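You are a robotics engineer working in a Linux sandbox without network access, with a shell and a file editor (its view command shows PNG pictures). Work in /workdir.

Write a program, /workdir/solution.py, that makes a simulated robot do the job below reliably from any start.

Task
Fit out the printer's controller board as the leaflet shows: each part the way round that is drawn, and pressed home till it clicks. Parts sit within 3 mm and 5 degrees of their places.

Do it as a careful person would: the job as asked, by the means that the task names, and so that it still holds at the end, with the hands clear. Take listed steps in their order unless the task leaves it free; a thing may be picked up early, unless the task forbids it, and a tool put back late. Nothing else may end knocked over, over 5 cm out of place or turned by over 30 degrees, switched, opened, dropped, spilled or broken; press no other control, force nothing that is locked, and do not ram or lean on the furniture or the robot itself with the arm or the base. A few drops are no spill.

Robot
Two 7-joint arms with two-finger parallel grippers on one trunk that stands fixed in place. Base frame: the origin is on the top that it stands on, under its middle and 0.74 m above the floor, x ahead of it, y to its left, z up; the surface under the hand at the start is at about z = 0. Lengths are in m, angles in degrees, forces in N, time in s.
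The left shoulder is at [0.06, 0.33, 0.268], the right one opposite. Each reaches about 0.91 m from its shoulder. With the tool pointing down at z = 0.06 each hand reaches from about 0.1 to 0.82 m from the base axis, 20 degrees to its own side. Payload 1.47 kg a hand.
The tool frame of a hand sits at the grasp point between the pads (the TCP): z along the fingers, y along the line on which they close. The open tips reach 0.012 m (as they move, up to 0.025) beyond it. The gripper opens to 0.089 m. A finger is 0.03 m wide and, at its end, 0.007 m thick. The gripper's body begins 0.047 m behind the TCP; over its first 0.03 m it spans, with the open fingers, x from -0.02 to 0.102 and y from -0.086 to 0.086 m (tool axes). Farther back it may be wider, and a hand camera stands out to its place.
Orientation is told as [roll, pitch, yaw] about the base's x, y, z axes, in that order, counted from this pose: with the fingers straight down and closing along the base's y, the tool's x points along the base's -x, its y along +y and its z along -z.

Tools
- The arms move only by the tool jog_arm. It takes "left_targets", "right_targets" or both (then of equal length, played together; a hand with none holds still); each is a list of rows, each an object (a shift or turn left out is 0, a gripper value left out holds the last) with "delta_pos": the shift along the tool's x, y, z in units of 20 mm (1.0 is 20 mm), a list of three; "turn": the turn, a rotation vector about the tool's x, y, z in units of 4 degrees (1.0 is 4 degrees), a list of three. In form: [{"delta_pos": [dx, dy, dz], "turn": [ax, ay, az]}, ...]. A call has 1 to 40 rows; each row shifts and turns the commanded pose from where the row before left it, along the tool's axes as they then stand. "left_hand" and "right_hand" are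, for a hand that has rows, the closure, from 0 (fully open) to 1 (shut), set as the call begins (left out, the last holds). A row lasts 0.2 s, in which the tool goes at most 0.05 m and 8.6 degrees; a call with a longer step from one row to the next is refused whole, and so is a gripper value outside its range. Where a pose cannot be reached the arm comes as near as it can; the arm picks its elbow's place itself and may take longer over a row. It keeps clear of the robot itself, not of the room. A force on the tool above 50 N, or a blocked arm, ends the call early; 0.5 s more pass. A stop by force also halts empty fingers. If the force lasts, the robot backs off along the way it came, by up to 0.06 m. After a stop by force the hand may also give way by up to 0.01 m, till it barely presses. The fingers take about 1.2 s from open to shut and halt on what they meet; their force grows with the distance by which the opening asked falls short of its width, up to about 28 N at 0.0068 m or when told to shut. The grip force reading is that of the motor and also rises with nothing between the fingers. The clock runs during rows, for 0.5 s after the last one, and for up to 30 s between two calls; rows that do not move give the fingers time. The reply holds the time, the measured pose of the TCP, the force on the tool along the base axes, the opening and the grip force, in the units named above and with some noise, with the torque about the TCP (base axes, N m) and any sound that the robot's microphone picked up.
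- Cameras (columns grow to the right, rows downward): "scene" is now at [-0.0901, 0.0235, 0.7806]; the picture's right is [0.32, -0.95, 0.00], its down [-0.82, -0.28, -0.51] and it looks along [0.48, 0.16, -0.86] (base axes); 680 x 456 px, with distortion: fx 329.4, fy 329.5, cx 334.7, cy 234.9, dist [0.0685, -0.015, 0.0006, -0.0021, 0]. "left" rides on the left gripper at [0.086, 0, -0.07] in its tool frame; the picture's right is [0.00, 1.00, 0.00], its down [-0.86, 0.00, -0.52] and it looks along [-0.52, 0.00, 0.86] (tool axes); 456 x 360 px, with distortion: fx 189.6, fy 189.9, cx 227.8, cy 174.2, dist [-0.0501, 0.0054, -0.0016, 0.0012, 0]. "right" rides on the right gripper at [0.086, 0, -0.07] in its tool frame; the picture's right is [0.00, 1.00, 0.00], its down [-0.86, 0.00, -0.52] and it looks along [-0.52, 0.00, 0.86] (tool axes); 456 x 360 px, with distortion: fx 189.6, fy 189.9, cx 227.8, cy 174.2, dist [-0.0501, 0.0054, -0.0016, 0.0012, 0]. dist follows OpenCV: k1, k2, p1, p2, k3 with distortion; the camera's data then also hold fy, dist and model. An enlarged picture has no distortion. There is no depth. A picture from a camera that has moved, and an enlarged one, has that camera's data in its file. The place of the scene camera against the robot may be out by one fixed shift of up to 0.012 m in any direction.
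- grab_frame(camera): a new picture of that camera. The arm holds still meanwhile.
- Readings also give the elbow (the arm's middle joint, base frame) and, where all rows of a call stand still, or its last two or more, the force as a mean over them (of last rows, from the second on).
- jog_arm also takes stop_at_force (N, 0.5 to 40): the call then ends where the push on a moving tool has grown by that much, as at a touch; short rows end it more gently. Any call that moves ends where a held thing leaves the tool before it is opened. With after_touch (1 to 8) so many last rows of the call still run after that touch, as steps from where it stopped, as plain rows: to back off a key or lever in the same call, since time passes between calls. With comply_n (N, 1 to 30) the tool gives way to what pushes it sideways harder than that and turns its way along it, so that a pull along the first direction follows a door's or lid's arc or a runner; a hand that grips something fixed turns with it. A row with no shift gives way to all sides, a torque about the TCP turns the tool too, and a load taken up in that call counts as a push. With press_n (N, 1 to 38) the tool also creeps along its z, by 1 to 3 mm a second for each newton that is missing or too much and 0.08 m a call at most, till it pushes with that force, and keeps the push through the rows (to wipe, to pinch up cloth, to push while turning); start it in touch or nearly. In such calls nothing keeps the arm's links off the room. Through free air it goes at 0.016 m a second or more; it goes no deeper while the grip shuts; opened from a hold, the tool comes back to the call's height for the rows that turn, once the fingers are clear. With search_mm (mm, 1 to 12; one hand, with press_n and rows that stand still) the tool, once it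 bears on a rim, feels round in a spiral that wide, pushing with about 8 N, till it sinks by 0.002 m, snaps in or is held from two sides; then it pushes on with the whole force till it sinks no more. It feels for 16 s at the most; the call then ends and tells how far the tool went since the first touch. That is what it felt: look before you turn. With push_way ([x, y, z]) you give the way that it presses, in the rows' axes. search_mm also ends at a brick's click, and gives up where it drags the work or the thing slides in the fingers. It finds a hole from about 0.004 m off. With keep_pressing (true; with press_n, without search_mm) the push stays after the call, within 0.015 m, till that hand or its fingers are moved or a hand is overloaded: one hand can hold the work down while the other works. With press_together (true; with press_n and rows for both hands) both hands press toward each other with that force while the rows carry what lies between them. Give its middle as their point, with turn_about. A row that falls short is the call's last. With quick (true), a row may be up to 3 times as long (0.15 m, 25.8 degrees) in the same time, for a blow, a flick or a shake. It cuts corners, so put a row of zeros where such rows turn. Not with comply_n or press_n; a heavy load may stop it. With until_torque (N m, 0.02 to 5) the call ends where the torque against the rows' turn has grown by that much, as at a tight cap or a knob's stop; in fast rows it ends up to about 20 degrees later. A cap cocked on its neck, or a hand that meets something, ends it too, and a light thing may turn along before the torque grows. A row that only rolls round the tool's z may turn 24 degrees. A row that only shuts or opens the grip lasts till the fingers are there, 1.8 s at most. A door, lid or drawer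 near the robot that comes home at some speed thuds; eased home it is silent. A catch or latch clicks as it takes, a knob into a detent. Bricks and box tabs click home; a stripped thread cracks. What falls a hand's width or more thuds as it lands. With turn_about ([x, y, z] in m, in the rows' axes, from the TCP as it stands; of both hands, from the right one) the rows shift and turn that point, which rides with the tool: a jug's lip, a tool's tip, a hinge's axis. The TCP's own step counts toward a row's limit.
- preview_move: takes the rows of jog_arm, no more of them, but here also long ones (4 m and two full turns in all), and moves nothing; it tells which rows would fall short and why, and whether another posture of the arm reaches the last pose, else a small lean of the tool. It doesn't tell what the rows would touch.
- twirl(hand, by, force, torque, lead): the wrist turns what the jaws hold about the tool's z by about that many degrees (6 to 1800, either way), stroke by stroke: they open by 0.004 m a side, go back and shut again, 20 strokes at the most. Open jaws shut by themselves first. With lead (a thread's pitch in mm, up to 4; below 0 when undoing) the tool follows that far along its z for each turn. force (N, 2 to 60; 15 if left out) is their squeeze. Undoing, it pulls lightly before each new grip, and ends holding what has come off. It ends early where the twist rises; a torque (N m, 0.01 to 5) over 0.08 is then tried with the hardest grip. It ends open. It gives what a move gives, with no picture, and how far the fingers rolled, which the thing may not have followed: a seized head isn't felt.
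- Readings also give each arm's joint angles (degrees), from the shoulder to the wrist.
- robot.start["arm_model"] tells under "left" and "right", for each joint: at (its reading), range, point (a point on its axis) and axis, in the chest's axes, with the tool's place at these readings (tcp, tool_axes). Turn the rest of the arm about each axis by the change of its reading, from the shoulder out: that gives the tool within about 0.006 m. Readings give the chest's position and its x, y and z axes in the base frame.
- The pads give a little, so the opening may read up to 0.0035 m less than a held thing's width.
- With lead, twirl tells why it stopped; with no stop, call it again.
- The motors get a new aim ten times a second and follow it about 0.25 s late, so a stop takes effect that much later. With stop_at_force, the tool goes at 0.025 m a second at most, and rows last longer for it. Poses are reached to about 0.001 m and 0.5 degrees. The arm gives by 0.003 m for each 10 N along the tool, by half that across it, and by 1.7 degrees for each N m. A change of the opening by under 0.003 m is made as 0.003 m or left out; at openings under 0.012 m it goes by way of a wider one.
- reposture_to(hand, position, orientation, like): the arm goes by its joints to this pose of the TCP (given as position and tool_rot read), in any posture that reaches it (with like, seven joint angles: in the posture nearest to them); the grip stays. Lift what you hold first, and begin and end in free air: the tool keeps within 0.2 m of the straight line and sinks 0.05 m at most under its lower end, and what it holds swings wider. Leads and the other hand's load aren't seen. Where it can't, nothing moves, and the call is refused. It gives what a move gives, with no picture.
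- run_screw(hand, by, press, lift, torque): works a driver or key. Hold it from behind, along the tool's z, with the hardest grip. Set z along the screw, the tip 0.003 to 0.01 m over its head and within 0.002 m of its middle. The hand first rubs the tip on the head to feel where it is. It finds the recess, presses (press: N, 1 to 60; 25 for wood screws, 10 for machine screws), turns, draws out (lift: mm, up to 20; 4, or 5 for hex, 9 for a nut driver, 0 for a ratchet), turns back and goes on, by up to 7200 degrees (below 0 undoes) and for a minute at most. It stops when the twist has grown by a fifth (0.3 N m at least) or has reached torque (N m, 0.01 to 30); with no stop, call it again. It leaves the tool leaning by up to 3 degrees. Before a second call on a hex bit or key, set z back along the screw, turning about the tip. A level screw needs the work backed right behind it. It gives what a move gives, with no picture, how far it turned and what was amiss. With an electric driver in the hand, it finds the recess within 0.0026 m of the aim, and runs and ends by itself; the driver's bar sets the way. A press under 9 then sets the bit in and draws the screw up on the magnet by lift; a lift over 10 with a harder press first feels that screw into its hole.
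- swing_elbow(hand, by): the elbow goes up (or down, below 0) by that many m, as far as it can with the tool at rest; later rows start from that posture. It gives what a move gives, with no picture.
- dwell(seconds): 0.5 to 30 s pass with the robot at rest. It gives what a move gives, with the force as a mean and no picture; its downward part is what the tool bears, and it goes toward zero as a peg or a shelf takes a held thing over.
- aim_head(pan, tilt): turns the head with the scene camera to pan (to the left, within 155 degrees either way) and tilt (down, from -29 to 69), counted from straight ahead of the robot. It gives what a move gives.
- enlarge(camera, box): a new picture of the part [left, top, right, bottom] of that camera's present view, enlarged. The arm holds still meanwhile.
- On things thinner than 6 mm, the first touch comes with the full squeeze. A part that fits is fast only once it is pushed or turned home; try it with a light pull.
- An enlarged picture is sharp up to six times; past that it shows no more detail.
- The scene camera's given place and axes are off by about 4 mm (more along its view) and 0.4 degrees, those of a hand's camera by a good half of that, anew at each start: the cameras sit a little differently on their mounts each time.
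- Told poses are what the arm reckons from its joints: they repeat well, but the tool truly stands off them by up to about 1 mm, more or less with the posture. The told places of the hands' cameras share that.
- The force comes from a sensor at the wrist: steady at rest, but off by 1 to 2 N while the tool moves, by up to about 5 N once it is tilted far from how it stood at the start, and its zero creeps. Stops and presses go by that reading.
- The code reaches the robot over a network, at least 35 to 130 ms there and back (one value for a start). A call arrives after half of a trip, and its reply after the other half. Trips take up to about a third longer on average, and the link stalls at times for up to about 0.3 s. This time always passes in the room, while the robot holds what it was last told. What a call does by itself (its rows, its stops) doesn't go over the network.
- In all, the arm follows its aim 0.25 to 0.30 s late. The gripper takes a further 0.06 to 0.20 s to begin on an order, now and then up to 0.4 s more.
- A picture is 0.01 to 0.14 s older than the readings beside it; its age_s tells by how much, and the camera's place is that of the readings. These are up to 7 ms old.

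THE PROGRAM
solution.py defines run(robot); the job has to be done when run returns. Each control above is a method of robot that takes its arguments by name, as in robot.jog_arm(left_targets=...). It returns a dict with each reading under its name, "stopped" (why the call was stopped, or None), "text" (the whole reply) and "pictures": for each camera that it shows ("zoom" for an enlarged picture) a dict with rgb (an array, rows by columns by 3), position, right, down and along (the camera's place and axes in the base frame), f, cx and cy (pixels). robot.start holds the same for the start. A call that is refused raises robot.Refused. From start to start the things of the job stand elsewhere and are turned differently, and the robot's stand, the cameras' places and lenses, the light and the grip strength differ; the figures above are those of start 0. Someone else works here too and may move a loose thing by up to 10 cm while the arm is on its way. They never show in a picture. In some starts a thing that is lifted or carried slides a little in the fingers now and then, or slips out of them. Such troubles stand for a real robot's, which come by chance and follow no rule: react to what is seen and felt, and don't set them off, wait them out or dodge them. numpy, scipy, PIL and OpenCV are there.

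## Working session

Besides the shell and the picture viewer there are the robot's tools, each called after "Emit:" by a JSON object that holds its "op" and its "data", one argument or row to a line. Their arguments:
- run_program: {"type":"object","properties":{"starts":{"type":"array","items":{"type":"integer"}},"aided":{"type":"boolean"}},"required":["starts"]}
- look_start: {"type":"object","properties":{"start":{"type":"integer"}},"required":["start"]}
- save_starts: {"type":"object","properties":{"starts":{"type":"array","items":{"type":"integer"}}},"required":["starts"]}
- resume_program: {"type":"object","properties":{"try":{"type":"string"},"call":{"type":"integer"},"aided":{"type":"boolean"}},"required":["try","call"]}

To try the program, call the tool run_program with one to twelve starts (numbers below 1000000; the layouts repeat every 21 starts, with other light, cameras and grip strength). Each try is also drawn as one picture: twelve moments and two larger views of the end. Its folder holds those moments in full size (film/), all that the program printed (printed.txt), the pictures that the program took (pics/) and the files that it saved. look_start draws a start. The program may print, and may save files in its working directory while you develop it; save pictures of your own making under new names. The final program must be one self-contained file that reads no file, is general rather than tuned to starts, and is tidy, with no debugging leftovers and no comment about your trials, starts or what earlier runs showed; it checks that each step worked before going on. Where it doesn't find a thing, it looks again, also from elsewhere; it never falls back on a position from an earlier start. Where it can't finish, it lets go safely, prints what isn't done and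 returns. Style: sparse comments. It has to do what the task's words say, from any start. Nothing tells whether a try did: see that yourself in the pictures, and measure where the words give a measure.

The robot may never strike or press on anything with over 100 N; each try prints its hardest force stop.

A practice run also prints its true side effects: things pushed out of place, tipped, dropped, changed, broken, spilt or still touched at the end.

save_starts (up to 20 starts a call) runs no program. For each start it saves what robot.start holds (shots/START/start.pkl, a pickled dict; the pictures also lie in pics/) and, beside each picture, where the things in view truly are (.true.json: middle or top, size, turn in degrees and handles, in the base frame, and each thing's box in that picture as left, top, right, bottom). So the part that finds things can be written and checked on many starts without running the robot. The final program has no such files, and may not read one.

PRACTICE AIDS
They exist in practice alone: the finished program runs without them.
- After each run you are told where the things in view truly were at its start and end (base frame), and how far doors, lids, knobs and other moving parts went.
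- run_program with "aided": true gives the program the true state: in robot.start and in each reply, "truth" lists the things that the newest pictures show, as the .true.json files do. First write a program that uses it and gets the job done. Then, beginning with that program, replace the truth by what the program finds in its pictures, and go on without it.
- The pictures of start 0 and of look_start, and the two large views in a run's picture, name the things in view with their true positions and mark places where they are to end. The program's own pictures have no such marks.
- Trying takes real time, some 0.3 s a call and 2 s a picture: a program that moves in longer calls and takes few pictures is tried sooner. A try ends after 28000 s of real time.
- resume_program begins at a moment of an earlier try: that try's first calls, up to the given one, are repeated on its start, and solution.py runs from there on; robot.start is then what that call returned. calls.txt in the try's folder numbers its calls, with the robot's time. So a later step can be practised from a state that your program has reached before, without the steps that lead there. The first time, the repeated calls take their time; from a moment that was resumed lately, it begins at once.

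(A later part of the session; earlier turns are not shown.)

```bash
cd /workdir && cat src/g_rig.py
```

```text
# ---------------------------------------------------------------- the robot

class Trouble(Exception):
    """A step did not go as planned."""
    weight = 1


class Absence(Trouble):
    """A long search found nothing."""
    weight = 9


class Refusal(Trouble):
    """The robot refused a call."""


def camera_pose(data):
    return pose(Rotation.from_matrix(np.transpose([data['right'], data['down'], data['along']])).as_matrix(), data['position'])


class Arm:
    """One arm with its hand and camera. It is the base of the thing that it holds.

    The tool follows its commanded pose (aim) in steps of about a millimetre, so moves are reckoned from the aim.
    """

    def __init__(self, rig, hand):
        self.rig, self.hand, self.holds_at = rig, hand, 0.0
        self.aim, self.rest, self.barred = self.T, PARK, []
        self.mount = inv(self.T) @ camera_pose(rig.read['pictures'][hand])

    def reading(self, name):
        return np.array(self.rig.read[f'{self.hand}_{name}'], float)

    @property
    def T(self):
        return pose(Rotation.from_euler('xyz', self.reading('tool_rot'), degrees=True).as_matrix() @ DOWN, self.reading('position'))

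    @property
    def q(self):
        return self.reading('joint angles')

    @property
    def width(self):
        return float(self.reading('width'))

    @property
    def squeezes(self):
        return self.reading('grip_force') > 3

    @property
    def force(self):
        return self.reading('contact_force')

    @property
    def other(self):
        return next(arm for arm in self.rig.arms if arm is not self)

    @property
    def load(self):
        return next((thing for thing in self.rig.things if thing.base is self), None)

    @property
    def hold(self):
        return Grip(self.load.own, self.holds_at, 0.0)

    def balls(self):
        """Balls that cover the hand and its load, in the tool's frame."""
        load = [place(self.load.own, load_balls(self.load.shape))] if self.load else []
        return np.vstack([hand_balls(self.width), *load])

    def space(self, *ignored, other=None):
        """The room of this arm, without the given things, and with the other arm parked or in the given posture."""
        mate, other = self.other.hand, self.other.rest if other is None else other
        hand = place(forward(mate, other), hand_balls(self.other.width)[::2])
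        things = [thing for thing in self.rig.things if thing not in ignored and thing.base not in self.rig.arms]
        load = self.other.load
        if load and load.kind.large and load not in ignored:
            hand = place(forward(mate, other), self.other.balls())
        balls = np.vstack([column_balls(mate), arm_balls(mate, other), hand])
        # The robot keeps its arms well off each other's shoulder.
        balls[:len(COLUMN) + len(LINKS[1]), 3] += 0 if self.rig.troubles % 2 else 0.015
        return Space(self.hand, things, balls, self.rig.area, self.barred)

    def command(self, tool, aim, **args):
        """Makes a move that is to end at this aim; returns why it stopped early, if it did."""
        reply = self.rig.call(tool, **args)
        stopped = reply['stopped']
        self.aim = self.T if stopped or any('out of reach' in key for key in reply) else aim
        if stopped and 'left the tool' in stopped:
            self.rig.call('dwell', seconds=0.8)
        for arm in self.rig.arms:
            if arm.load and (arm.width < 0.4 * arm.holds_at or not arm.squeezes):
                raise self.rig.lose(arm.load, 'slipped out of the fingers')
        return stopped

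    def jog(self, path=(), still=1, width=None, **options):
        poses = [self.aim, *path]
        steps = [inv(a) @ b for a, b in zip(poses, path)]
        rows = [{'delta_pos': (T[:3, 3] / 0.02).tolist(),
                 'turn': (Rotation.from_matrix(T[:3, :3]).as_rotvec(degrees=True) / 4).tolist()} for T in steps]
        if width is not None:
            options[f'{self.hand}_hand'] = float(np.clip(1 - width / OPEN, 0, 1))
        return self.command('jog_arm', poses[-1], **{f'{self.hand}_targets': rows + [{}] * still}, **options)

    def move(self, T, step=0.025, **options):
        n = int(np.clip(np.ceil(max(gap(self.aim, T) / step, angle(self.aim, T) / 6)), 1, 37))
        return self.jog(between(self.aim, T, np.arange(1, n + 1) / n), **options)

    def toward(self, T, **options):
        """A straight move through free air, as far as the arm gets."""
        stopped = self.move(T, **options)
        if stopped and 'left the tool' in stopped:
            stopped = self.move(T, **options)
        if stopped:
            self.barred.append(self.q)
            raise Trouble(stopped)

    def go(self, T, tolerance=1.3, **options):
        """A straight move through free air, corrected if the tool is not within tolerance (mm) of the pose."""
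        for _ in range(3):
            self.toward(T, **options)
            if gap(self.T, T) < tolerance * MM and angle(self.T, T) < 0.3 + 0.5 * tolerance:
                return
            note('resync', diff(T, self.T), v=2)  #D
            self.aim = self.T
        if gap(self.T, T) > (tolerance + 2) * MM:
            self.barred.append(self.q)
            raise Trouble('a pose is out of reach')

    def feel(self, T, step, force):
        """A slow straight move that ends at a touch; returns whether it touched."""
        way = unit((T - self.aim)[:3, 3])
        stopped = self.move(T, step, stop_at_force=force)
        if stopped and 'line' in stopped:
            self.aim = shifted(T, way * ((self.T - T)[:3, 3] @ way))
        return bool(stopped)

    def back_off(self, by):
        self.toward(backed(self.T, by), still=0)

    def grip(self, width):
        self.jog(width=width)

    def bear(self, force, zero):
        """Leans on what the tool touches so that it pushes back straight up with that force, allowing for the arm's give."""
        J, more = jacobian(self.hand, frames(self.hand, self.q)), force * Z - (self.force - zero)
        give = J @ J[:3].T @ more / 900 + np.r_[more * (0.13, 0.13, 0.26) * MM, 0, 0, 0]
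        T = pose(Rotation.from_rotvec(-give[3:]).as_matrix() @ self.aim[:3, :3], self.aim[:3, 3] - give[:3])
        return self.move(T, step=0.003, still=2)

    def rock(self, about, by):
        """Tips the tool to and fro about the x and the y axis of a frame, without lifting it."""
        tips = [pose(rot(axis, side * by)) for axis in (0, 1) for side in (1, 1, 0, -1, -1, 0)]
        return self.jog([about @ tip @ inv(about) @ self.aim for tip in tips], still=2)

    def relax(self):
        self.move(self.T, step=0.005)

    def reposture(self, q):
        """A straight move of the joints; returns whether the robot took it on."""
        T = forward(self.hand, q)
        turn = Rotation.from_matrix(T[:3, :3] @ DOWN).as_euler('xyz', degrees=True)
        try:
            stopped = self.command('reposture_to', T, hand=self.hand, position=T[:3, 3].tolist(),
                                   orientation=turn.tolist(), like=q.tolist())
        except Refusal:
            note('refused', self.hand[0], self.q, q)  #D
            return False
        note('rep', self.hand[0], q, 'off', np.abs(self.q - q).max(), T[:3, 3] * 1000, v=2)  #D
        if stopped:
            raise Trouble(stopped)
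        return True

    def edge_on(self, q):
        """Gets part of the way along a move of the joints that the robot refuses as a whole."""
        step = q - self.q
        while np.abs(step).max() > 20:
            step = step / 2
            if self.reposture(self.q + step):
                return
        note('trace', step)  #D
        stopped = self.jog(forward(self.hand, self.q + np.linspace(0, step, 13)[1:]), stop_at_force=10)
        if stopped:
            raise Trouble(stopped)

    def wend(self, q):
        """Goes to a posture by a clear way, and finds a new one where the robot refuses a leg or strays from it."""
        refused = []
        for _ in range(14):
            way = 0 < len(refused) < 3 and self.route(q, refused) or self.route(q)
            if not way:
                break
            for stop in [stop for a, b in zip([self.q, *way], way) for stop in legs(self.hand, a, b)]:
                if not self.reposture(stop):
                    refused.append((self.q, stop))
                    if len(refused) > 2:
                        self.edge_on(stop)
                    break
                if np.abs(self.q - stop).max() > 30:
                    break
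            if np.abs(self.q - q).max() <= 30 and gap(self.T, forward(self.hand, q)) < 0.015 and angle(self.T, forward(self.hand, q)) < 4:
                return
        raise Trouble('there is no clear way for the arm')

    def route(self, q, shunned=()):
        balls, space = self.balls(), self.space(other=self.other.q)
        tips = [[x, 0, 0.012, self.width / 2 + 0.016] for x in (-0.006, 0.006)]
        find = functools.partial(space.route, self.q, q, np.vstack([balls[balls[:, 3] > 0.01], tips]), self.rig.rng, shunned)
        return self.load and find(low=True) or find() or find(margin=0.014)

    def travel(self, q):
        """Goes to a posture; the other arm parks first if it is empty and in the way."""
        mate = self.other
        if not mate.load and not mate.parked():
            there = np.vstack([arm_balls(self.hand, q), place(forward(self.hand, q), self.balls())])
            if apart(there, np.vstack([arm_balls(mate.hand, mate.q), place(mate.T, mate.balls())])) < 0.2 or not self.route(q):
                mate.park()
        self.barred.append(q)
        self.wend(q)
        self.barred.pop()

    def parked(self):
        return np.abs(self.q - self.rest)[:6].max() < 15

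    def park(self):
        if not self.parked():
            self.wend(np.r_[self.rest[:6], np.clip(self.q[6], -120, 120)])

    def look(self, point, reach):
        """An enlarged picture of all within reach of a point."""
        lens = self.rig.lenses[self.hand]
        size = np.array(lens['rgb'].shape[1::-1])
        c = apply(inv(self.T @ self.mount), point)
        uv = c[:2] / max(c[2], 0.02)
        half = size * np.clip(reach / max(c[2], 0.02) * lens['f'] / size[1], 1 / 12, 0.49)
        centre = np.clip(uv * (1 + lens['dist'][0] * min(uv @ uv, 2)) * lens['f'] + (lens['cx'], lens['cy']), half, size - half)
        return self.rig.zoom(self.hand, np.r_[centre - half, centre + half])

    def calibrate(self):
        """Finds where the camera sits on the hand, from the edges of the fingers; if need be, against other backgrounds."""
        finds = []
        for turn in (0, 45, -90):
            if turn:
                self.toward(self.T @ pose(rot(2, turn)))
            views = []
            for width in (0.06, 0.02):
                self.jog(still=5, width=width)
                pic = self.look(apply(self.T, 0.01 * Z), width / 2 + 0.024).of(self)
                views.append((pic, fingers(round(self.width, 4))))
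            pic, shape = views[1]
            mid, shifts = apply(self.T, shape.middle), disc_of_shifts(0.007, 0.0007) @ pic.T[:3, :3].T
            for farther in np.arange(-9, 10, 3) * MM:
                T = slide(pic.window(mid, 0.05, 0.5 * MM), shape, shifted(self.T, farther * unit(mid - pic.eye)), shifts)[1]
                for slack in (1.5, 0.7):
                    T, found = fit(views, T, doubt((3, 3, 3), (0.25, 0.25, 0.25)), slack * MM, self.T)
                finds.append((found, inv(T) @ self.T @ self.mount))
            found, mount = max(finds, key=lambda find: find[0])
            note('mount', self.hand, diff(self.mount, mount), np.array([f[0] * 10 for f in finds]), found)  #D
            if found > 0.8:
                break
        # The fingers' rounded edges make them look nearer than they are.
        self.mount = shifted(mount, 1.5 * MM * unit(mount[:3, 3] - 0.02 * Z))


class Rig:
    """The robot, and what is known of the things around it."""

    def __init__(self, robot):
        self.robot, self.read, self.things = robot, dict(robot.start), []
        self.lenses, self.rng = dict(robot.start['pictures']), np.random.default_rng(0)
        self.arms = [Arm(self, hand) for hand in HANDS]
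        self.extent = [*SHOULDER.values(), *(arm.T[:3, 3] for arm in self.arms)]
        self.bare, self.unseen = np.zeros((2, 0, 3))
        self.skews, self.phantoms, self.last_seen = [], [], {}
        self.clicks = self.troubles = 0

    def call(self, tool, **args):
        try:
            reply = getattr(self.robot, tool)(**args)
        except self.robot.Refused as refusal:
            raise Refusal(f'{tool} was refused: {refusal}')
        self.read.update(reply)
        trace(self, tool, args, reply)  #D
        self.clicks += any(sound in str(reply.get('heard')) for sound in ('snap', 'click'))
        return reply

    def lose(self, thing, how):
        """Forgets where a thing is, so that it is sought anew; returns the trouble to raise."""
        if thing.proven or thing.kind not in self.last_seen:
            self.last_seen[thing.kind] = thing.middle * (1, 1, 0)
        if not thing.proven:
            self.phantoms.append(thing)
        self.unseen = self.last_seen[thing.kind] + disc_of_shifts(0.12, 0.04)
        self.things = [other for other in self.things if thing not in (other, other.base)]
        return Trouble(f'the {thing.kind.name} {how}')

    def count_troubles(self, count):
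        """The more has gone wrong with the part in hand, the more the choices are varied."""
        self.troubles = count
        for arm in self.arms:
            arm.rest = PARK_ASIDE if count % 4 > 1 else PARK
            if count % 4 == 0:
                arm.barred.clear()

    def jitter(self):
        return 0.5 * self.troubles * self.rng.random()

    def all(self, kind):
        return [thing for thing in self.things if thing.kind is kind]

    @property
    def board(self):
        return self.all(BOARD)[0]

    def on_board(self):
        return [thing for thing in self.things if thing.base and thing.base in self.all(BOARD)]

    @property
    def skew(self):
        """By how much the head's camera misplaces things on the table."""
        return np.mean(self.skews, 0) if self.skews else np.zeros(3)

    @property
    def area(self):
        """Points that span the work area."""
        return self.extent + [thing.middle for thing in self.things if thing.kind is not LEAFLET]

    def zoom(self, camera, box):
        data = self.call('enlarge', camera=camera, box=[int(v) for v in box])['pictures']['zoom']
        T = shifted(camera_pose(data), self.skew)
        blockers = {thing: (thing.shape, thing.T) for thing in self.things if thing.kind is not CARD}
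        balls = [np.array(FOOT + MAST[:3]) * MM * (1, 1, 1, 0.7)]
        for arm in self.arms:
            blockers[arm] = fingers(round(arm.width, 4)), arm.T
            hand, links = hand_balls(arm.width), arm_balls(arm.hand, arm.q)
            if arm.hand == camera:
                T, hand, links = arm.T @ arm.mount, hand[len(BODY):], links[:12]
            balls += [column_balls(arm.hand), place(arm.T, hand[hand[:, 3] > 0.01]), links]
        return Picture(np.ascontiguousarray(data['rgb']), data['f'], (data['cx'], data['cy']), T, blockers, np.vstack(balls))

    def overview(self, camera):
        """The view of a camera, enlarged three times; of a hand's camera, only what lies beyond the gripper."""
        size = np.array(self.lenses[camera]['rgb'].shape[1::-1])
        tiles = grid(range(3), range(3 if camera == 'scene' else 2)) * size * 0.325
        return stitch([self.zoom(camera, np.r_[corner, corner + size * 0.35]) for corner in tiles])
```

```bash
cd /workdir && cat src/h_find.py src/j_look.py
```

```text
# ---------------------------------------------------------------- finding things

def missing(rig, kind):
    return kind.count - len(rig.all(kind))


def taken(rig, point, margin):
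    """Whether a place on the table lies on or beside a known thing or the robot's feet."""
    if min(norm((point - foot)[:2]) for foot in (*SHOULDER.values(), np.zeros(3))) < 0.058 + margin:
        return True
    for thing in rig.things:
        for T, lo, hi in boxes_of(thing):
            local = apply(inv(T), point)
            if norm(local - np.clip(local, lo, hi)) < margin:
                return True
    return False


def losses(rig, thing):
    """How often such a thing has been expected at this place in vain."""
    return sum(other.kind is thing.kind and norm((other.middle - thing.middle)[:2]) < 0.015 for other in rig.phantoms)


def spot(rig, pic, at, radius, vague=False):
    """Takes note of the missing things that the picture shows within radius of a place."""
    for kind in (LEAFLET, BOARD, BRIDGE, HOLDER):
        if missing(rig, kind) and (vague or kind is not LEAFLET):
            mark, T, _ = sweep(pic, kind, at, radius)
            note('sweep', kind.name, mark, T[:3, 3] * 1000 if T is not None else '')  #D
            if mark > 0.6:
                thing = Thing(kind, T, vague=vague)
                rig.things.append(thing)
                pic.blockers[thing] = kind.shape, T
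                if kind is HOLDER and missing(rig, CARD):
                    rig.things.append(Thing(CARD, T @ CARD_SLOT, thing, vague=True))
    finds = []
    for kind in STEPS:
        if missing(rig, kind) and not kind.large:
            places = [p for p in hints(pic, kind, at, radius)[:150] if p[0] > -0.08 and not taken(rig, p + 0.008 * Z, 0.002)]
            finds += [(*locate(pic, kind, p, 0.012, kind.usual if vague else kind.rests), kind)
                      for p in places[:50 if kind is PILLAR else missing(rig, kind) + 7]]
    for mark, T, _, kind in sorted(finds, key=lambda find: -find[0]):
        thing = Thing(kind, T, vague=vague)
        if mark > 0.3: note('find', kind.name, mark, thing.middle * 1000, missing(rig, kind), taken(rig, thing.middle, 0.003), v=2)  #D
        mark -= 0.3 * losses(rig, thing)
        if mark > 0.5 and missing(rig, kind) and not taken(rig, thing.middle, 0.003) and (kind is not CARD or likeness(pic, kind, T) > 0.12):
            thing.mark = mark  #D
            rig.things.append(thing)
    for thing in rig.things:
        thing.settle()


def bare_places(rig, pic):
    """Places amid the parts where the picture shows nothing but the table."""
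    spots = grid(np.arange(0.1, 0.62, 0.015), np.arange(-0.4, 0.4, 0.015), [0])
    patch = disc_of_shifts(0.025, 0.005)
    spots = spots[pic.shows(spots) & pic.framed(spots, 60)]
    u, v = np.moveaxis(pic.project(spots[:, None] + patch), -1, 0).astype(int)
    tones = np.log(pic.rgb[v.clip(0, pic.size[1] - 1), u.clip(0, pic.size[0] - 1)] + 5.0)
    tone, even = np.median(tones, 1), np.ptp(tones, axis=1).max(1) < 0.3
    amid = np.min([norm(spots - thing.middle) for thing in rig.things if thing.kind is not LEAFLET], 0)
    table = np.median(tone[even & (amid < 0.1)], 0)
    return spots[even & (amid < 0.2) & (np.ptp(tone - table, axis=1) < 0.12) & (np.abs(tone - table).max(1) < 0.45)]


def work_places(rig):
    """Places on the table where a part might lie."""
    spots = grid(np.arange(0, 0.95, 0.04), np.arange(-0.9, 0.9, 0.04), [0])
    near = np.min([norm(spots - p * (1, 1, 0)) for p in rig.area], 0) < 0.18
    return np.array([p for p in spots[near] if not taken(rig, p + 0.005 * Z, 0.015)])


def survey(rig, pan=10, tilt=56):
    """Looks the table over with the head's camera."""
    for arm in rig.arms:
        arm.park()
    rig.call('aim_head', pan=pan, tilt=tilt)
    pic = rig.overview('scene')
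    keep('overview', pic)  #D
    spot(rig, pic, np.array([0.4, 0.05, 0]), 0.65, vague=True)
    if rig.all(BOARD):
        rig.extent = rig.area
        rig.bare, places = bare_places(rig, pic), work_places(rig)
        rig.unseen = places[~np.all([pic.shows(places + 0.015 * way, 10) for way in (X, Y, -X, -Y)], 0)]
    return pic


def vantage(rig, point, distance, yaws=np.arange(0, 360, 30)):
    """Brings a hand to where its camera faces the point from that distance; returns the arm, or None if neither can."""
    options = []
    for arm in rig.arms:
        space, outward = arm.space(), unit(np.cross(point - SHOULDER[arm.hand], Z))
        for lean, yaw in itertools.product((0, 25), yaws):
            R = Rotation.from_rotvec(lean * outward, degrees=True).as_matrix() @ rot(2, yaw) @ DOWN
            T = pose(R, point - R @ apply(arm.mount, distance * Z))
            steep = -(T @ arm.mount)[2, 2]
            qs = space.stance([T], arm.q, OPEN) if steep > 0.6 and space.hand_room(T, OPEN) > 0.03 else None
            if qs is not None:
                options.append((effort(arm, qs[0]) - 3 * steep + rig.jitter(), arm, qs[0]))
    if not options:
        return None
    _, arm, q = min(options, key=lambda option: option[0])
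    arm.travel(q)
    arm.grip(OPEN)
    return arm


def unblocked(rig, pic, kind):
    """The picture as a view of a fallen thing; a large one lies on top of the others."""
    return pic.of(*rig.things) if kind.large else pic


def suspects(rig, pic, kind, at):
    """Where a fallen thing may lie near a place, on the table or on a large thing; the likeliest first."""
    half, view = 0.15 if kind.large else 0.05, unblocked(rig, pic, kind)
    tiles = list(disc_of_shifts(0.3 - half, 2 * half) + at)
    for thing in rig.things:
        sides = [spaced(lo, hi, 1.4 * half) for lo, hi in zip(thing.shape.lo[:2], thing.shape.hi)]
        tiles += list(apply(thing.T, grid(*sides, LEDGES.get(thing.kind, ()))))
    finds = []
    for tile in (tile for tile in tiles if view.framed(tile, -half / view.pixel(tile))):
        for T in comb(view, kind, tile, half, 2):
            mark, T, seen = refine(view, kind.bulk.rough, T, doubt((3, 3, 0.5), (10, 10, 10)))
            finds.append((likeness(view, kind, T) + 0.1 * mark * seen, Thing(kind, T, level=tile[2])))
    seen, chosen = [thing.middle for thing in rig.all(kind)], []
    for _, thing in sorted(finds, key=lambda find: -find[0]):
        if len(chosen) < 10 and all(norm(np.cross(thing.middle - p, unit(p - view.eye))) > 0.011 for p in seen):
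            seen.append(thing.middle)
            thing.T = tumble(view, kind.bulk, [thing.T])[0]
            far = norm((thing.middle - rig.last_seen[kind])[:2]) / 0.4
            chosen.append((likeness(view, kind, thing.T) * 0.6 ** losses(rig, thing) / (1 + far ** 2), thing))
    note('suspects', kind.name, *[(round(float(m), 2), (t.middle * 1000).astype(int).tolist()) for m, t in sorted(chosen, key=lambda find: -find[0])[:4]])  #D
    return [thing for mark, thing in sorted(chosen, key=lambda find: -find[0]) if mark > 0.03]


def fallen(kind, T):
    """A thing that was measured at T, put flat on the table or the board if it nearly is."""
    thing = Thing(kind, max(T @ flat(0, 0, np.arange(360)), key=lambda T: T[2, 0]) if kind is PILLAR else T, level=None)
    ground = DECK * (thing.middle[2] > DECK and not kind.large)
    rest = thing.flattened(ground)
    if angle(rest, thing.T) < 7 and thing.middle[2] < apply(rest, kind.shape.middle)[2] + 0.004:
        return Thing(kind, rest, level=ground)
    return Thing(kind, shifted(T, max(ground - apply(T, kind.shape.edges[:, :3])[:, 2].min(), 0) * Z * (ground == 0)), level=None)


def buried(rig, thing):
    """The share of a thing's surface that would lie inside other things."""
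    pts = apply(thing.T, thing.shape.rough.faces[:, :3])
    inside = np.zeros(len(pts), bool)
    for other in rig.things:
        local = apply(inv(other.T), pts)[:, None]
        inside |= ((local > other.shape.bounds[:, 0] + MM) & (local < other.shape.bounds[:, 1] - MM)).all(2).any(1)
    return inside.mean()


def examine(rig, suspect):
    """Looks at a suspect from two sides; if it is a missing thing, takes note of how it lies."""
    kind, pics, yaws = suspect.kind, [], np.arange(0, 360, 30)
    for _ in range(2):
        arm = vantage(rig, suspect.middle, 0.19 + kind.shape.radius, yaws)
        if arm:
            pics.append(unblocked(rig, arm.look(suspect.middle, kind.shape.radius + 0.035), kind))
            yaws = heading(arm.T) + np.array([60, 90, 120, -60, -90, -120])
            keep('examine ' + kind.name, pics[-1], T0=suspect.T, level=suspect.level, truth=_D['truth'])  #D
    mark, T = gauge([pics[0], pics[-1]], kind, suspect.middle * (1, 1, 0) + suspect.level * Z) if pics else (0, suspect.T)
    thing = fallen(kind, T)
    note('examine', kind.name, mark, thing.middle * 1000, 'up', thing.T[2, :3], 'level', thing.level, 'buried', buried(rig, thing), [(t['name'], t['centre'], t['tilt']) for t in _D['truth'] if norm(np.array(t['centre']) - thing.middle) < 0.02])  #D
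    show('examine %.2f' % mark, [(pic, kind.shape, T) for pic in pics])  #D
    if mark > (0.2 if rig.troubles < Absence.weight else 0.1) and buried(rig, thing) < 0.25:
        rig.things.append(thing)
    else:
        rig.phantoms.append(suspect)


def search(rig, kind):
    """Looks for a missing thing with the hands' cameras: first where the view was blocked or it was lost, then all over."""
    count, lost = missing(rig, kind), kind in rig.last_seen
    for _ in range(14):
        if not len(rig.unseen):
            survey(rig, *rig.rng.uniform((-10, 48), (30, 64)))
            rig.unseen = work_places(rig)
        if missing(rig, kind) < count:
            return
        crowd = (norm(rig.unseen[:, None] - rig.unseen) < 0.15).sum(1)
        at = rig.unseen[np.argmax(crowd / (0.05 + norm(rig.unseen - rig.last_seen[kind])) if lost else crowd)]
        rig.unseen = rig.unseen[norm(rig.unseen - at) > 0.07]
        note('search', kind.name, at * 1000, len(rig.unseen))  #D
        arm = vantage(rig, at, 0.33)
        if not arm:
            continue
        pic = rig.overview(arm.hand)
        keep('search', pic, at=at, truth=_D['truth'])  #D
        rig.unseen = rig.unseen[~pic.shows(rig.unseen, 20) | (norm(rig.unseen - at) > 0.25)]
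        if lost and pic.framed(rig.board.middle, 40):
            follow_up(rig, pic, rig.board, 0.02)
        for suspect in suspects(rig, pic, kind, at)[:3] if lost else ():
            if missing(rig, kind) == count:
                examine(rig, suspect)
        spot(rig, pic, at, 0.3)
    if missing(rig, kind) == count:
        raise Absence(f'no {kind.name} is to be seen')


# ---------------------------------------------------------------- close looks

def follow_up(rig, pic, thing, radius):
    """Finds a thing again near where it was; returns whether it is there."""
    kind, before, view = thing.kind, thing.middle, unblocked(rig, pic, thing.kind) if thing.astray else pic
    view = view.of(thing)
    enough, spread = 1.15 if kind is BOARD else 0.2 if thing.astray else 0.55, doubt((3, 3, 1), (0.3, 0.3, 5))
    finds = [refine(view, thing.shape, shake_in(pic, thing, 5), spread)]

    def poor(level):
        return max(mark / max(seen, 0.5) for mark, _, seen in finds) < level

    if thing.lies_flat and (thing.vague or not kind.large or poor(1.25 * enough)):
        rest, at = kind.rest_like(thing.T), np.r_[before[:2], thing.level]
        rests = [rest] + [other for other in kind.usual if angle(other @ kind.alike, rest).min() > 1]
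        finds.append(locate(view, kind, at, radius, rests, 3 if kind.large else 4))
        if kind is BOARD:
            finds += [refine(view, kind.shape, finds[1][1] @ pose(p=pitch * X), spread) for pitch in (-0.028, 0.028)]
        if poor(1.2) and not thing.vague and kind in STEPS:
            finds.append(locate(view, kind, at, radius, kind.rests))
    mark, T, seen = max(finds, key=lambda find: find[0])
    note('again', kind.name, [round(float(f[0]), 2) for f in finds], seen, diff(thing.T, T), v=2)  #D
    if mark < enough * max(seen, 0.5):
        keep('gone ' + kind.name, pic, T0=thing.T)  #D
        return False
    thing.T = min(T @ kind.alike, key=lambda T: angle(T, thing.T))
    if thing.vague and norm(thing.middle - before) < 0.03:
        skew = rig.skew
        rig.skews.append(skew + (thing.middle - before) * (1, 1, 0))
        for other in rig.things:
            if other.vague and not other.base and other is not thing:
                other.T = shifted(other.T, rig.skew - skew)
    thing.vague = False
    thing.settle()
    pic.blockers.update({other: (other.shape, other.T) for other in rig.things if other in pic.blockers})
    return True


def look_around(arm, thing):
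    """Brings the places of a thing on the table and of its neighbours up to date; returns the picture."""
    rig, thing = arm.rig, thing.base or thing
    if thing.astray and norm(thing.middle - rig.board.middle) < 0.13:
        find_board(arm, thing.middle)
    pic = arm.look(thing.middle, max(0.08, thing.shape.radius + 0.04))
    if not follow_up(rig, pic, thing, 0.03):
        raise rig.lose(thing, 'is not where it was')
    for other in rig.things:
        near = norm(other.middle - thing.middle) < 0.05 + other.shape.radius + thing.shape.radius
        if near and other.vague and not other.base and other.kind is not LEAFLET and rate(pic.of(other), other.shape, other.T)[1] > 0.4:
            follow_up(rig, pic, other, 0.02)
    return pic


def shake_in(pic, thing, by):
    """Shifts a thing across the view, by up to so many mm, to where it best matches the picture."""
    view = pic.of(thing).window(thing.middle, thing.shape.radius + by * MM, 0.4 * thing.shape.step)
    return slide(view, thing.shape, thing.T, disc_of_shifts(by * MM, 0.7 * MM) @ pic.T[:3, :3].T)[1]


def sharpen(pics, thing, spread, slack=1.2):
    """Fits a thing's pose closely to the pictures; returns the share of its edges that were found in the last."""
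    views = [(pic.of(thing).window(thing.middle, thing.shape.radius + 0.006, 0.14 * MM), thing.kind.detail) for pic in pics]
    prior = thing.flattened(thing.level) if thing.lies_flat and spread[2].any() else thing.T
    T = fit(views, thing.T, spread, slack * MM, prior)[0]
    T, found = fit(views, T, spread, 0.5 * MM, prior)
    note('fit', thing.kind.name, found, diff(pose(p=thing.middle), pose(T[:3, :3] @ thing.T[:3, :3].T, apply(T, thing.shape.middle))), v=2)  #D
    show('fit ' + thing.kind.name, [(pics[-1].of(thing), thing.shape, T)], pics[-1].ground(pics[-1].size / 2.0, thing.middle[2]) if thing.kind.large else None, min(thing.shape.radius * 1.3, pics[-1].size[1] / 2 * pics[-1].pixel(thing.middle)))  #D
    thing.T = T
    return found


def check_load(arm, pic=None):
    """Measures how the load sits in the fingers; returns whether it has slid or turned in them."""
    thing, R, before = arm.load, arm.T[:3, :3], arm.load.T
    shape = thing.kind.detail
    pic = pic or arm.look(thing.middle, shape.radius + 0.008)
    keep('held ' + thing.kind.name, pic, tool=arm.T, held=thing.own, q=arm.q)  #D
    view = pic.of(thing).window(thing.middle, shape.radius + 0.012, 0.22 * shape.step)
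    view.blank(thing.middle[2])

    def judge(guess, spread):
        T, found = fit([(view, shape)], fit([(view, shape)], guess, spread, 0.8 * shape.step)[0], spread, 0.4 * MM, guess)
        return rate(view, shape, T)[0] + found - 0.011 * angle(T, before), T

    pivot, shifts = arm.T @ pose(p=0.016 * Z), np.arange(-6, 9, 0.5)[:, None] * MM * R[:, 2]
    slides = [slide(view, shape, T, shifts) for T in pivot @ pose(rot(1, np.arange(-40, 41, 4.0))) @ inv(pivot) @ before]
    guesses = []
    for _, T in sorted(slides, key=lambda t: 0.01 * angle(t[1], before) - t[0]):
        if len(guesses) < 4 and all(angle(T, other) > 6 for other in guesses):
            guesses.append(T)
    slid = max((judge(T, doubt((1.5, 0.4, 2), (1, 4, 1), R)) for T in guesses), key=lambda t: t[0])
    stayed = judge(before, doubt((0.6, 0.4, 0.6), (1, 1.5, 1), R))
    note('held', thing.kind.name, 'stayed', stayed[0], 1.0, 'slid', slid[0], diff(arm.T @ pose(p=apply(thing.own, shape.middle)), pose(slid[1][:3, :3] @ thing.own[:3, :3].T, apply(slid[1], shape.middle))), v=2)  #D
    if slid[0] > stayed[0] + 0.15:
        thing.T = slid[1]
    sharpen([pic], thing, doubt((0.6, 0.4, 0.5), (1.5, 3, 1.5), R))
    return gap(thing.T, before) > 1.5 * MM or angle(thing.T, before) > 4


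def read_card(rig, card):
    """Looks at one face of the card in its holder, to tell on which side the label is."""
    arm = vantage(rig, card.middle, 0.2, heading(card.T) + np.array([90, 65, 115, -90, -65, -115]))
    if not arm:
        raise Trouble('the card can not be looked at')
    look_around(arm, card)
    pic = arm.look(card.middle, 0.035)
    keep('card', pic, T0=card.T)  #D
    view = pic.window(card.middle, 0.03, 0.4 * MM)
    sides = [refine(view, card.shape, slide(view, card.shape, T, disc_of_shifts(0.005, MM))[1], doubt((2, 1, 0.5), (3, 1, 1), T[:3, :3]))
             for T in spun(card.base.T @ CARD_SLOT, card.shape, (0, 180))]
    mark, card.T, _ = max(sides, key=lambda side: side[0])
    note('card', [round(s[0], 2) for s in sides], diff(card.base.T @ CARD_SLOT, card.T))  #D
    show('card', [(pic, card.shape, card.T)])  #D
    if mark < 0.3:
        raise rig.lose(card.base, 'does not show the card')
    card.vague = False


def find_board(arm, near):
    """Brings the board's pose up to date from over the given point; returns the picture."""
    rig, board = arm.rig, arm.rig.board
    for reach, radius in ((0.11, 0.025), (0.4, 0.13)):
        pic = arm.look(near, reach)
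        keep('board', pic, T0=board.T)  #D
        if follow_up(rig, pic, board, radius):
            sharpen([pic], board, doubt((3, 3, 0.7), (0.15, 0.15, 2)))
            return pic
    mark, T, _ = sweep(rig.overview('scene').of(board, *rig.on_board()), BOARD, board.middle * (1, 1, 0), 0.3)
    if mark > 0.5:
        board.T, board.vague = T, True
    raise Trouble('the board is not where it was')
```

```bash
cd /workdir && cat src/i_plan.py
```

```text
# ---------------------------------------------------------------- planning

PAD, PLATE = 0.0145, 0.016
Grip = collections.namedtuple('Grip', 'held width cost')
Reach = collections.namedtuple('Reach', 'arm grip opening q')


def backed(T, by):
    return T @ pose(p=-by * Z)


def lowest(T, width):
    hand = place(T, hand_balls(width))
    return (hand[:, 2] - hand[:, 3]).min()


def effort(arm, q):
    return strain(arm.hand, q) + norm(q - arm.q) / 250


def clasp(shape, R, tip, cost):
    """The grip with the tool's axes R and the middle of its tips near a point, both in the thing's frame; None if poor."""
    pts = (np.vstack([shape.edges[:, :3], shape.faces[:, :3]]) - tip) @ R
    pts = pts[(np.abs(pts[:, 0]) < PAD) & (np.abs(pts[:, 1]) < 0.04) & (pts[:, 2] < -0.6 * MM)]
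    if len(pts) < 8:
        return None
    lo, hi = pts[:, 1].min(), pts[:, 1].max()
    sides = [pts[np.abs(pts[:, 1] - end) < 0.8 * MM][:, ::2] for end in (lo, hi)]
    patch = (np.min([side.max(0) for side in sides], 0) - np.max([side.min(0) for side in sides], 0)) / MM
    if hi - lo > 0.06 or patch.min() < 0.8 or patch.max() < 3:
        return None
    tool = pose(R, tip + R @ (0, (lo + hi) / 2, -tip_reach(hi - lo)))
    return Grip(inv(tool), hi - lo, cost + 2 - np.prod(np.minimum(patch, 12)) ** 0.5 / 6)


def best_first(grips):
    return sorted(filter(None, grips), key=lambda grip: grip.cost)


@functools.lru_cache
def top_grips(kind):
    """Grips from above, with which a part can be fitted."""
    grips = []
    for top, yaw, aside in itertools.product(kind.tops, range(0, 360, 30 if kind is PILLAR else 90), (0, 0.007, -0.007)):
        R = rot(2, yaw) @ DOWN
        if not (kind is CARD and yaw % 180 or kind is BRIDGE and aside):
            grips.append(clasp(kind.shape, R, top * Z + aside * R[:, 0], abs(aside) * 120))
    return best_first(grips)


def tip_height(thing, at):
    """How low the finger tips may go, and how low they need go, to take a loose thing at that place."""
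    pts = apply(thing.T, thing.shape.edges[:, :3])
    height = pts[norm((pts - at)[:, :2]) < 0.04, 2]
    return max(height.min(), thing.level or 0) + np.clip(0.25 * np.ptp(height) - 0.001, 0.0003, 0.0025), height.max() - 0.02


def around(thing, things):
    return Space('left', [other for other in things if other is not thing], np.zeros((0, 4)), [thing.middle])


def thin(thing):
    return thing.kind is CARD and thing.lies_flat


def pinches(card):
    """Grips for a card that lies flat. The fingers' ends would ride up over it; their corners get a hold on its long edges."""
    grips, width = [], card.shape.hi[0] - card.shape.lo[0]
    for yaw, tilt, along in itertools.product((-90, 90), (-40, -20, 20, 40), (0.007, 0.016, 0.024)):
        R = rot(2, heading(card.T) + yaw) @ DOWN @ rot(1, tilt)
        tool = pose(R, apply(card.T, along * Z) - R @ (-0.013 * np.sign(tilt), 0, tip_reach(width)))
        tool = shifted(tool, (card.level - lowest(tool, width)) * Z)
        grips.append(Grip(inv(tool) @ card.T, width, abs(tilt) / 30 + abs(along - 0.016) * 60))
    return best_first(grips)


def free_grips(thing, others=()):
    """Grips for a thing however it lies, each as deep as the things around it allow."""
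    T, shape, space, grips, lines = thing.T, thing.shape, around(thing, others), [], []
    if thin(thing):
        return [grip for grip in pinches(thing) if fits(space, T @ inv(grip.held), grip.width, 0.006)]
    large = thing.kind.large
    for axis in np.swapaxes(thing.kind.alike[:, :3, :3], 1, 2).reshape(-1, 3) @ T[:3, :3].T:
        lines += [way for way in (axis, -axis) if abs(way[2]) < 0.75 and all(way @ line < 0.99 for line in lines)]
    asides = np.array([0, 20, -20, 42, -42, 70, -70] if large else range(-18, 19, 6)) * MM
    for across, tilt, aside in itertools.product(lines, (0, 15, -15, 30, -30, 45, -45), asides):
        down = unit(across * across[2] - Z)
        R = np.c_[np.cross(across, down), across, down] @ rot(1, tilt)
        tip = thing.middle + aside * (T[:3, 0] if large else np.cross(across, down))
        floor, enough = tip_height(thing, tip)
        tip += down * (max(floor + PLATE * abs(R[2, 0]), enough) - tip[2]) / down[2]
        for short in np.arange(0, 0.022, 0.0015):
            cost = np.degrees(np.arccos(min(-R[2, 2], 1))) / 15 + abs(aside) * 40 + short * 100
            grip = clasp(shape, T[:3, :3].T @ R, apply(inv(T), tip - short * R[:, 2]), cost)
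            if fits(space, T @ inv(grip.held), grip.width, 0.006) if grip else not large:
                grips.append(grip)
                break
    return best_first(grips)


def fits(space, T, width, play):
    """Whether the hand has room at T to close from this play onto this width."""
    return lowest(T, width) > -0.5 * MM and min(space.hand_room(T, w, table=False) for w in (width, width + play)) > 0


def low_grips(thing):
    """Grips for a thing that does not stand upright, which leave its top free for the other hand."""
    T, kind = thing.T, thing.kind
    if kind.large or thin(thing):
        return [grip for grip in free_grips(thing) if beside(grip, top_grips(kind))]
    tip = thing.middle + T[:3, 2] * (kind.waist - PLATE - kind.shape.middle[2])
    tip[2] = max(tip_height(thing, tip))
    tools = T[:3, :3].T @ rot(2, np.degrees(np.arctan2(T[1, 2], T[0, 2])) + np.array([0, 180])) @ DOWN
    return best_first(clasp(kind.shape, R, apply(inv(T), tip), 0) for R in tools if abs(R[2, 0]) > 0.9)


def beside(grip, takes):
    """Those of the grips for the other hand that this grip leaves room for."""
    giving = place(inv(grip.held), np.vstack([hand_balls(grip.width), hand_balls(grip.width + 0.008)]))
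    return [take for take in takes if min(apart(place(backed(inv(take.held), by), hand_balls(take.width + 0.008)), giving)
                                          for by in (0, 0.02, 0.05)) > 0.3 * MM]


def upright(T):
    return T[2, 2] > 0.9


@functools.lru_cache
def stands(kind):
    """The ways in which a part can be laid down, each with whether it can then be taken up for good."""
    rests = [rest @ alike for rest in kind.rests for alike in kind.alike]
    return [(rest, upright(rest) or bool(low_grips(Thing(kind, rest)))) for rest in rests]


def layings(kind, grip, onward=True):
    """The ways (rest, pose when let go) to lay a part down from this grip. It may be let go a little askew or high."""
    ways, most = [], 3 if kind.large else 20 if onward else 60
    for rest in (rest for rest, handy in stands(kind) if handy or not onward):
        down = (rest @ inv(grip.held))[:3, 2]
        lean, mid = np.degrees(np.arccos(np.clip(-down[2], -1, 1))), apply(rest, kind.shape.middle)
        askew = Rotation.from_rotvec(unit(np.cross(Z, down)) * np.clip(lean - 40, 0, most), degrees=True).as_matrix()
        freed = pose(askew, mid) @ shifted(rest, -mid)
        drop = max(-lowest(freed @ inv(grip.held), grip.width + 0.008), 0)
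        if lean < 43 + most and drop < (0.007 if onward else 0.02):
            ways.append((lean + drop / MM + 30 * kind.large * (not upright(rest)), rest, shifted(freed, drop * Z)))
    return [way[1:] for way in sorted(ways, key=lambda way: way[0])]


def approach(space, T, width, rise, table=True, way=None):
    """Poses from T back along the tool's axis, or another way, if the hand is clear at all of them."""
    path = shifted(T, np.linspace(0, rise, 5)[:, None] * (-T[:3, 2] if way is None else way))
    room = space.hand_room(path, width, table)
    return path[::2] if room[0] > 0 and room[1:].min() > 0.001 and room[-1] > 0.008 else None


def reach(arm, thing, grip, T=None):
    """How the arm comes at a thing on the table (or at T, where it will lie) for this grip; None if it can't."""
    space, tool = arm.space(thing), (thing.T if T is None else T) @ inv(grip.held)
    if norm(tool[:3, 3] - SHOULDER[arm.hand]) > 0.98 or T is None and not fits(space, tool, grip.width, 0):
        return None
    for play in (0.012, 0.007, 0.004)[thin(thing):]:
        path = approach(space, tool, grip.width + play + 0.002, 0.105, table=False)
        if path is not None:
            qs = space.stance(path, arm.q, grip.width)
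            return None if qs is None else Reach(arm, grip._replace(cost=grip.cost + 1 - 80 * play), grip.width + play, qs[-1])
    return None


def dragging(rig, thing):
    """How shut finger tips can slide a hemmed-in thing to where it can be gripped: (arm, tool poses, posture); or None."""
    space, grips = around(thing, rig.things), free_grips(thing)[:12]
    pts = apply(thing.T, thing.shape.rough.faces[:, :3])
    top, body = pose(p=np.r_[thing.middle[:2], pts[:, 2].max()]), np.c_[0.9 * pts + 0.1 * thing.middle, np.zeros(len(pts))]
    tips = [top @ pose(rot(2, yaw) @ DOWN) @ pose(p=(aside, 0, -tip_reach(0)))
            for aside in (0, 0.007, -0.007, 0.014, -0.014) for yaw in range(0, 360, 15)]
    tips = [tip for tip in tips if space.hand_room(tip, 0, False) > 0.0005]
    steps = grid(*[np.arange(-0.096, 0.097, 0.006)] * 2, np.arange(-45, 46, 15))
    for step in sorted(steps[norm(steps[:, :2]) > 0.009], key=lambda step: norm(step * (1, 1, 0.0004))):
        moves = top @ flat(*np.linspace(0, step, 9).T) @ inv(top)
        off_board = (np.abs(apply(inv(rig.board.T) @ moves[-1], thing.middle)[:2]) > (0.098, 0.055)).any()
        if off_board and thing.middle[2] > DECK or space.room(place(moves[1:], body), False).min() <= 0:
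            continue
        if all(space.hand_room(shifted(moves[-1] @ thing.T @ inv(grip.held), 0.003 * Z), grip.width + 0.01, False) < 0.003 for grip in grips):
            continue
        for tip, arm in itertools.product((tip for tip in tips if space.hand_room(moves @ tip, 0, False).min() > 0.0005), rig.arms):
            down = approach(arm.space(thing), tip, 0, 0.105, False)
            qs = None if down is None else arm.space(thing).stance([*down[::-1], *moves[::4] @ tip], arm.q, 0)
            if qs is not None:
                return arm, moves @ tip, qs[0]
    return None


def seatings(arm, kind, seat, grip):
    """Yields the ways (pose of the part, posture over it) in which the arm can bring a part home in this grip."""
    space, square = arm.space(), grip.held[2, 2] < -0.96 and norm(inv(grip.held)[:2, 3]) < 0.015
    for T in arm.rig.board.T @ seat @ kind.alike:
        tool = T @ inv(grip.held)
        path = approach(space, tool, grip.width + 0.003, kind.travel + 0.07, way=Z) if square else None
        qs = None if path is None else space.stance(path, arm.q, grip.width)
        if qs is not None:
            yield T, qs[-1]


def open_spots(rig, spots, cost, *ignored):
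    """The best few of these places on the table, by their cost and the room around them, with that room."""
    things = [thing for thing in rig.things if thing not in ignored and thing.base not in rig.arms]
    room = Space('left', things, np.vstack([column_balls(hand) for hand in HANDS]), rig.area).room
    room = np.min([room(np.c_[spots + z * Z, np.zeros(len(spots))][:, None], False) for z in (0.01, 0.1)], 0)
    chosen = []
    for i in np.argsort(cost - np.minimum(room, 0.085) + rig.rng.normal(0, 0.002 + 0.005 * rig.troubles, len(cost))):
        if len(chosen) < 12 and all(norm(spots[i] - p) > 0.05 for p, _ in chosen):
            chosen.append((spots[i], room[i]))
    return chosen


def meeting(giver, thing, grip, takes):
    """Yields where the other arm can take the part over, in one of the given grips: (giver's posture, Reach)."""
    taker, shape, takes = giver.other, thing.shape, beside(grip, takes)
    if not takes:
        return
    spaces = giver.space(thing), taker.space(thing)
    body, inward = hand_balls(0.03)[:len(BODY)], -np.sign(SHOULDER[giver.hand][1])
    spots = grid(np.arange(0.3, 0.6, 0.03), np.arange(-0.15, 0.16, 0.03), [0])
    for spot, room in open_spots(giver.rig, spots, 0.3 * norm(spots - 0.42 * X), thing)[:5]:
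        for ahead, roll in itertools.product((-0.2, -0.7, 0.3), (0, 20, -20)):
            aims = unit(np.array([[ahead, inward, -1], [ahead, -inward, -1]])) @ rot(0, roll)
            R = Rotation.align_vectors([*aims, Z], [grip.held[2, :3], -Z, grip.held[0, :3]], (1, 1, 0.01))[0].as_matrix()
            T = pose(R, spot + ((0.13 if room > 0.04 else 0.18) + 0.12 * thing.kind.large) * Z - R @ shape.middle)
            path = approach(spaces[0], T @ inv(grip.held), grip.width + 0.008, 0.09)
            qs = None if path is None or spaces[0].hand_room(path[0], 0.04) < 0.025 else spaces[0].stance(path, giver.q, grip.width)
            if qs is None:
                continue
            space = taker.space(thing)
            space.balls = np.vstack([space.balls, arm_balls(giver.hand, qs[0]) + (0, 0, 0, 0.01), place(path[0], body)])
            for take in takes[:4]:
                way = approach(space, T @ inv(take.held), take.width + 0.008, 0.07)
                ts = None if way is None or spaces[1].hand_room(way[0], 0.04) < 0.025 else space.stance(way, taker.q, take.width)
                if ts is not None:
                    yield qs[0], Reach(taker, take, take.width + 0.008, ts[-1])


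class Plan:
    """The choices for bringing a part of one kind to one seat."""

    def __init__(self, rig, kind, seat):
        self.rig, self.kind, self.seat = rig, kind, seat
        self.takes, self.known = functools.lru_cache(self.takes), {}

    def takes(self, arm):
        """The grips in which this arm can fit the part; their cost includes its strain in doing so."""
        grips = []
        for grip in top_grips(self.kind):
            strains = [strain(arm.hand, q) for _, q in itertools.islice(seatings(arm, self.kind, self.seat, grip), 2)]
            grips.append(strains and grip._replace(cost=grip.cost + 0.6 * min(strains)))
        return best_first(grips)

    def recall(self, key, work):
        """The result of some work, which is done only once for each key."""
        key = tuple(part.round(3).tobytes() if isinstance(part, np.ndarray) else part for part in key)
            self.known[key] = work()

    def last_pick(self, thing, laid=None):
        """The best pick of the thing, as it lies or will be laid, from which it gets to the seat without being put down."""
        T, arms = thing.T if laid is None else laid, self.rig.arms
        if upright(T):
            return next(self.ranked(thing, [(arm, grip) for arm in arms for grip in self.takes(arm)], laid), None)

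        def passes(way):
            return self.recall((way.arm, way.grip.held), lambda: any(meeting(way.arm, thing, way.grip, self.takes(way.arm.other))))

        grips = self.recall((T[2],), lambda: low_grips(Thing(self.kind, T)))
        options = [(arm, grip._replace(cost=grip.cost + self.takes(arm.other)[0].cost))
                   for grip in grips for arm in arms if self.takes(arm.other)]
        return next(filter(passes, self.ranked(thing, options, laid)), None)

    def ranked(self, thing, options, T=None):
        """Yields the ways to come at the thing for these arms and grips, the better ones first."""
        ways = filter(None, (reach(arm, thing, grip, T) for arm, grip in sorted(options, key=lambda option: option[1].cost)))
        while some := list(itertools.islice(ways, 8)):
            yield from sorted(some, key=lambda way: way.grip.cost + 0.6 * effort(way.arm, way.q) + self.rig.jitter())

    def lay_by(self, arm, thing, grip, onward=True):
        """Where to lay the thing, held in this grip, so that it can go on to the seat: (rest, pose, Reach); or None."""
        spots = self.rig.bare
        far = np.array([norm((spots - SHOULDER[hand])[:, :2]) for hand in HANDS])
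        cost = 0.15 * norm(spots - 0.36 * X) + 0.5 * np.maximum(far.max(0) - 0.58, 0.28 - far.min(0)).clip(0)
        spots = [spot for spot, room in open_spots(self.rig, spots, cost, thing) if room > 0.02 + thing.shape.radius]
        for (rest, freed), spot in itertools.product(layings(self.kind, grip, onward)[:2], spots):
            for turn in flat(spot[0], spot[1], self.rig.rng.permutation(np.arange(0, 360, 45))):
                way = reach(arm, thing, grip, turn @ freed)
                if way and (not onward or self.last_pick(thing, turn @ rest)):
                    return turn @ rest, turn @ freed, way
        return None

    def pick(self, things):
        """Which of the things to take up, and how: for good if that can be done, else to lay it somewhere handier."""
        for thing in things:
            way = self.last_pick(thing) if self.kind.large or not thing.astray else None
            if way:
                return thing, way
        grips = functools.lru_cache(lambda thing: free_grips(thing, self.rig.things))
        for onward, thing in itertools.product((True, False), things):
            options = [(arm, grip) for grip in grips(thing) if layings(self.kind, grip, onward) for arm in self.rig.arms]
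            for way in itertools.islice(self.ranked(thing, options), 8):
                if self.lay_by(way.arm, thing, way.grip, onward):
                    return thing, way
        return things[0], None
```

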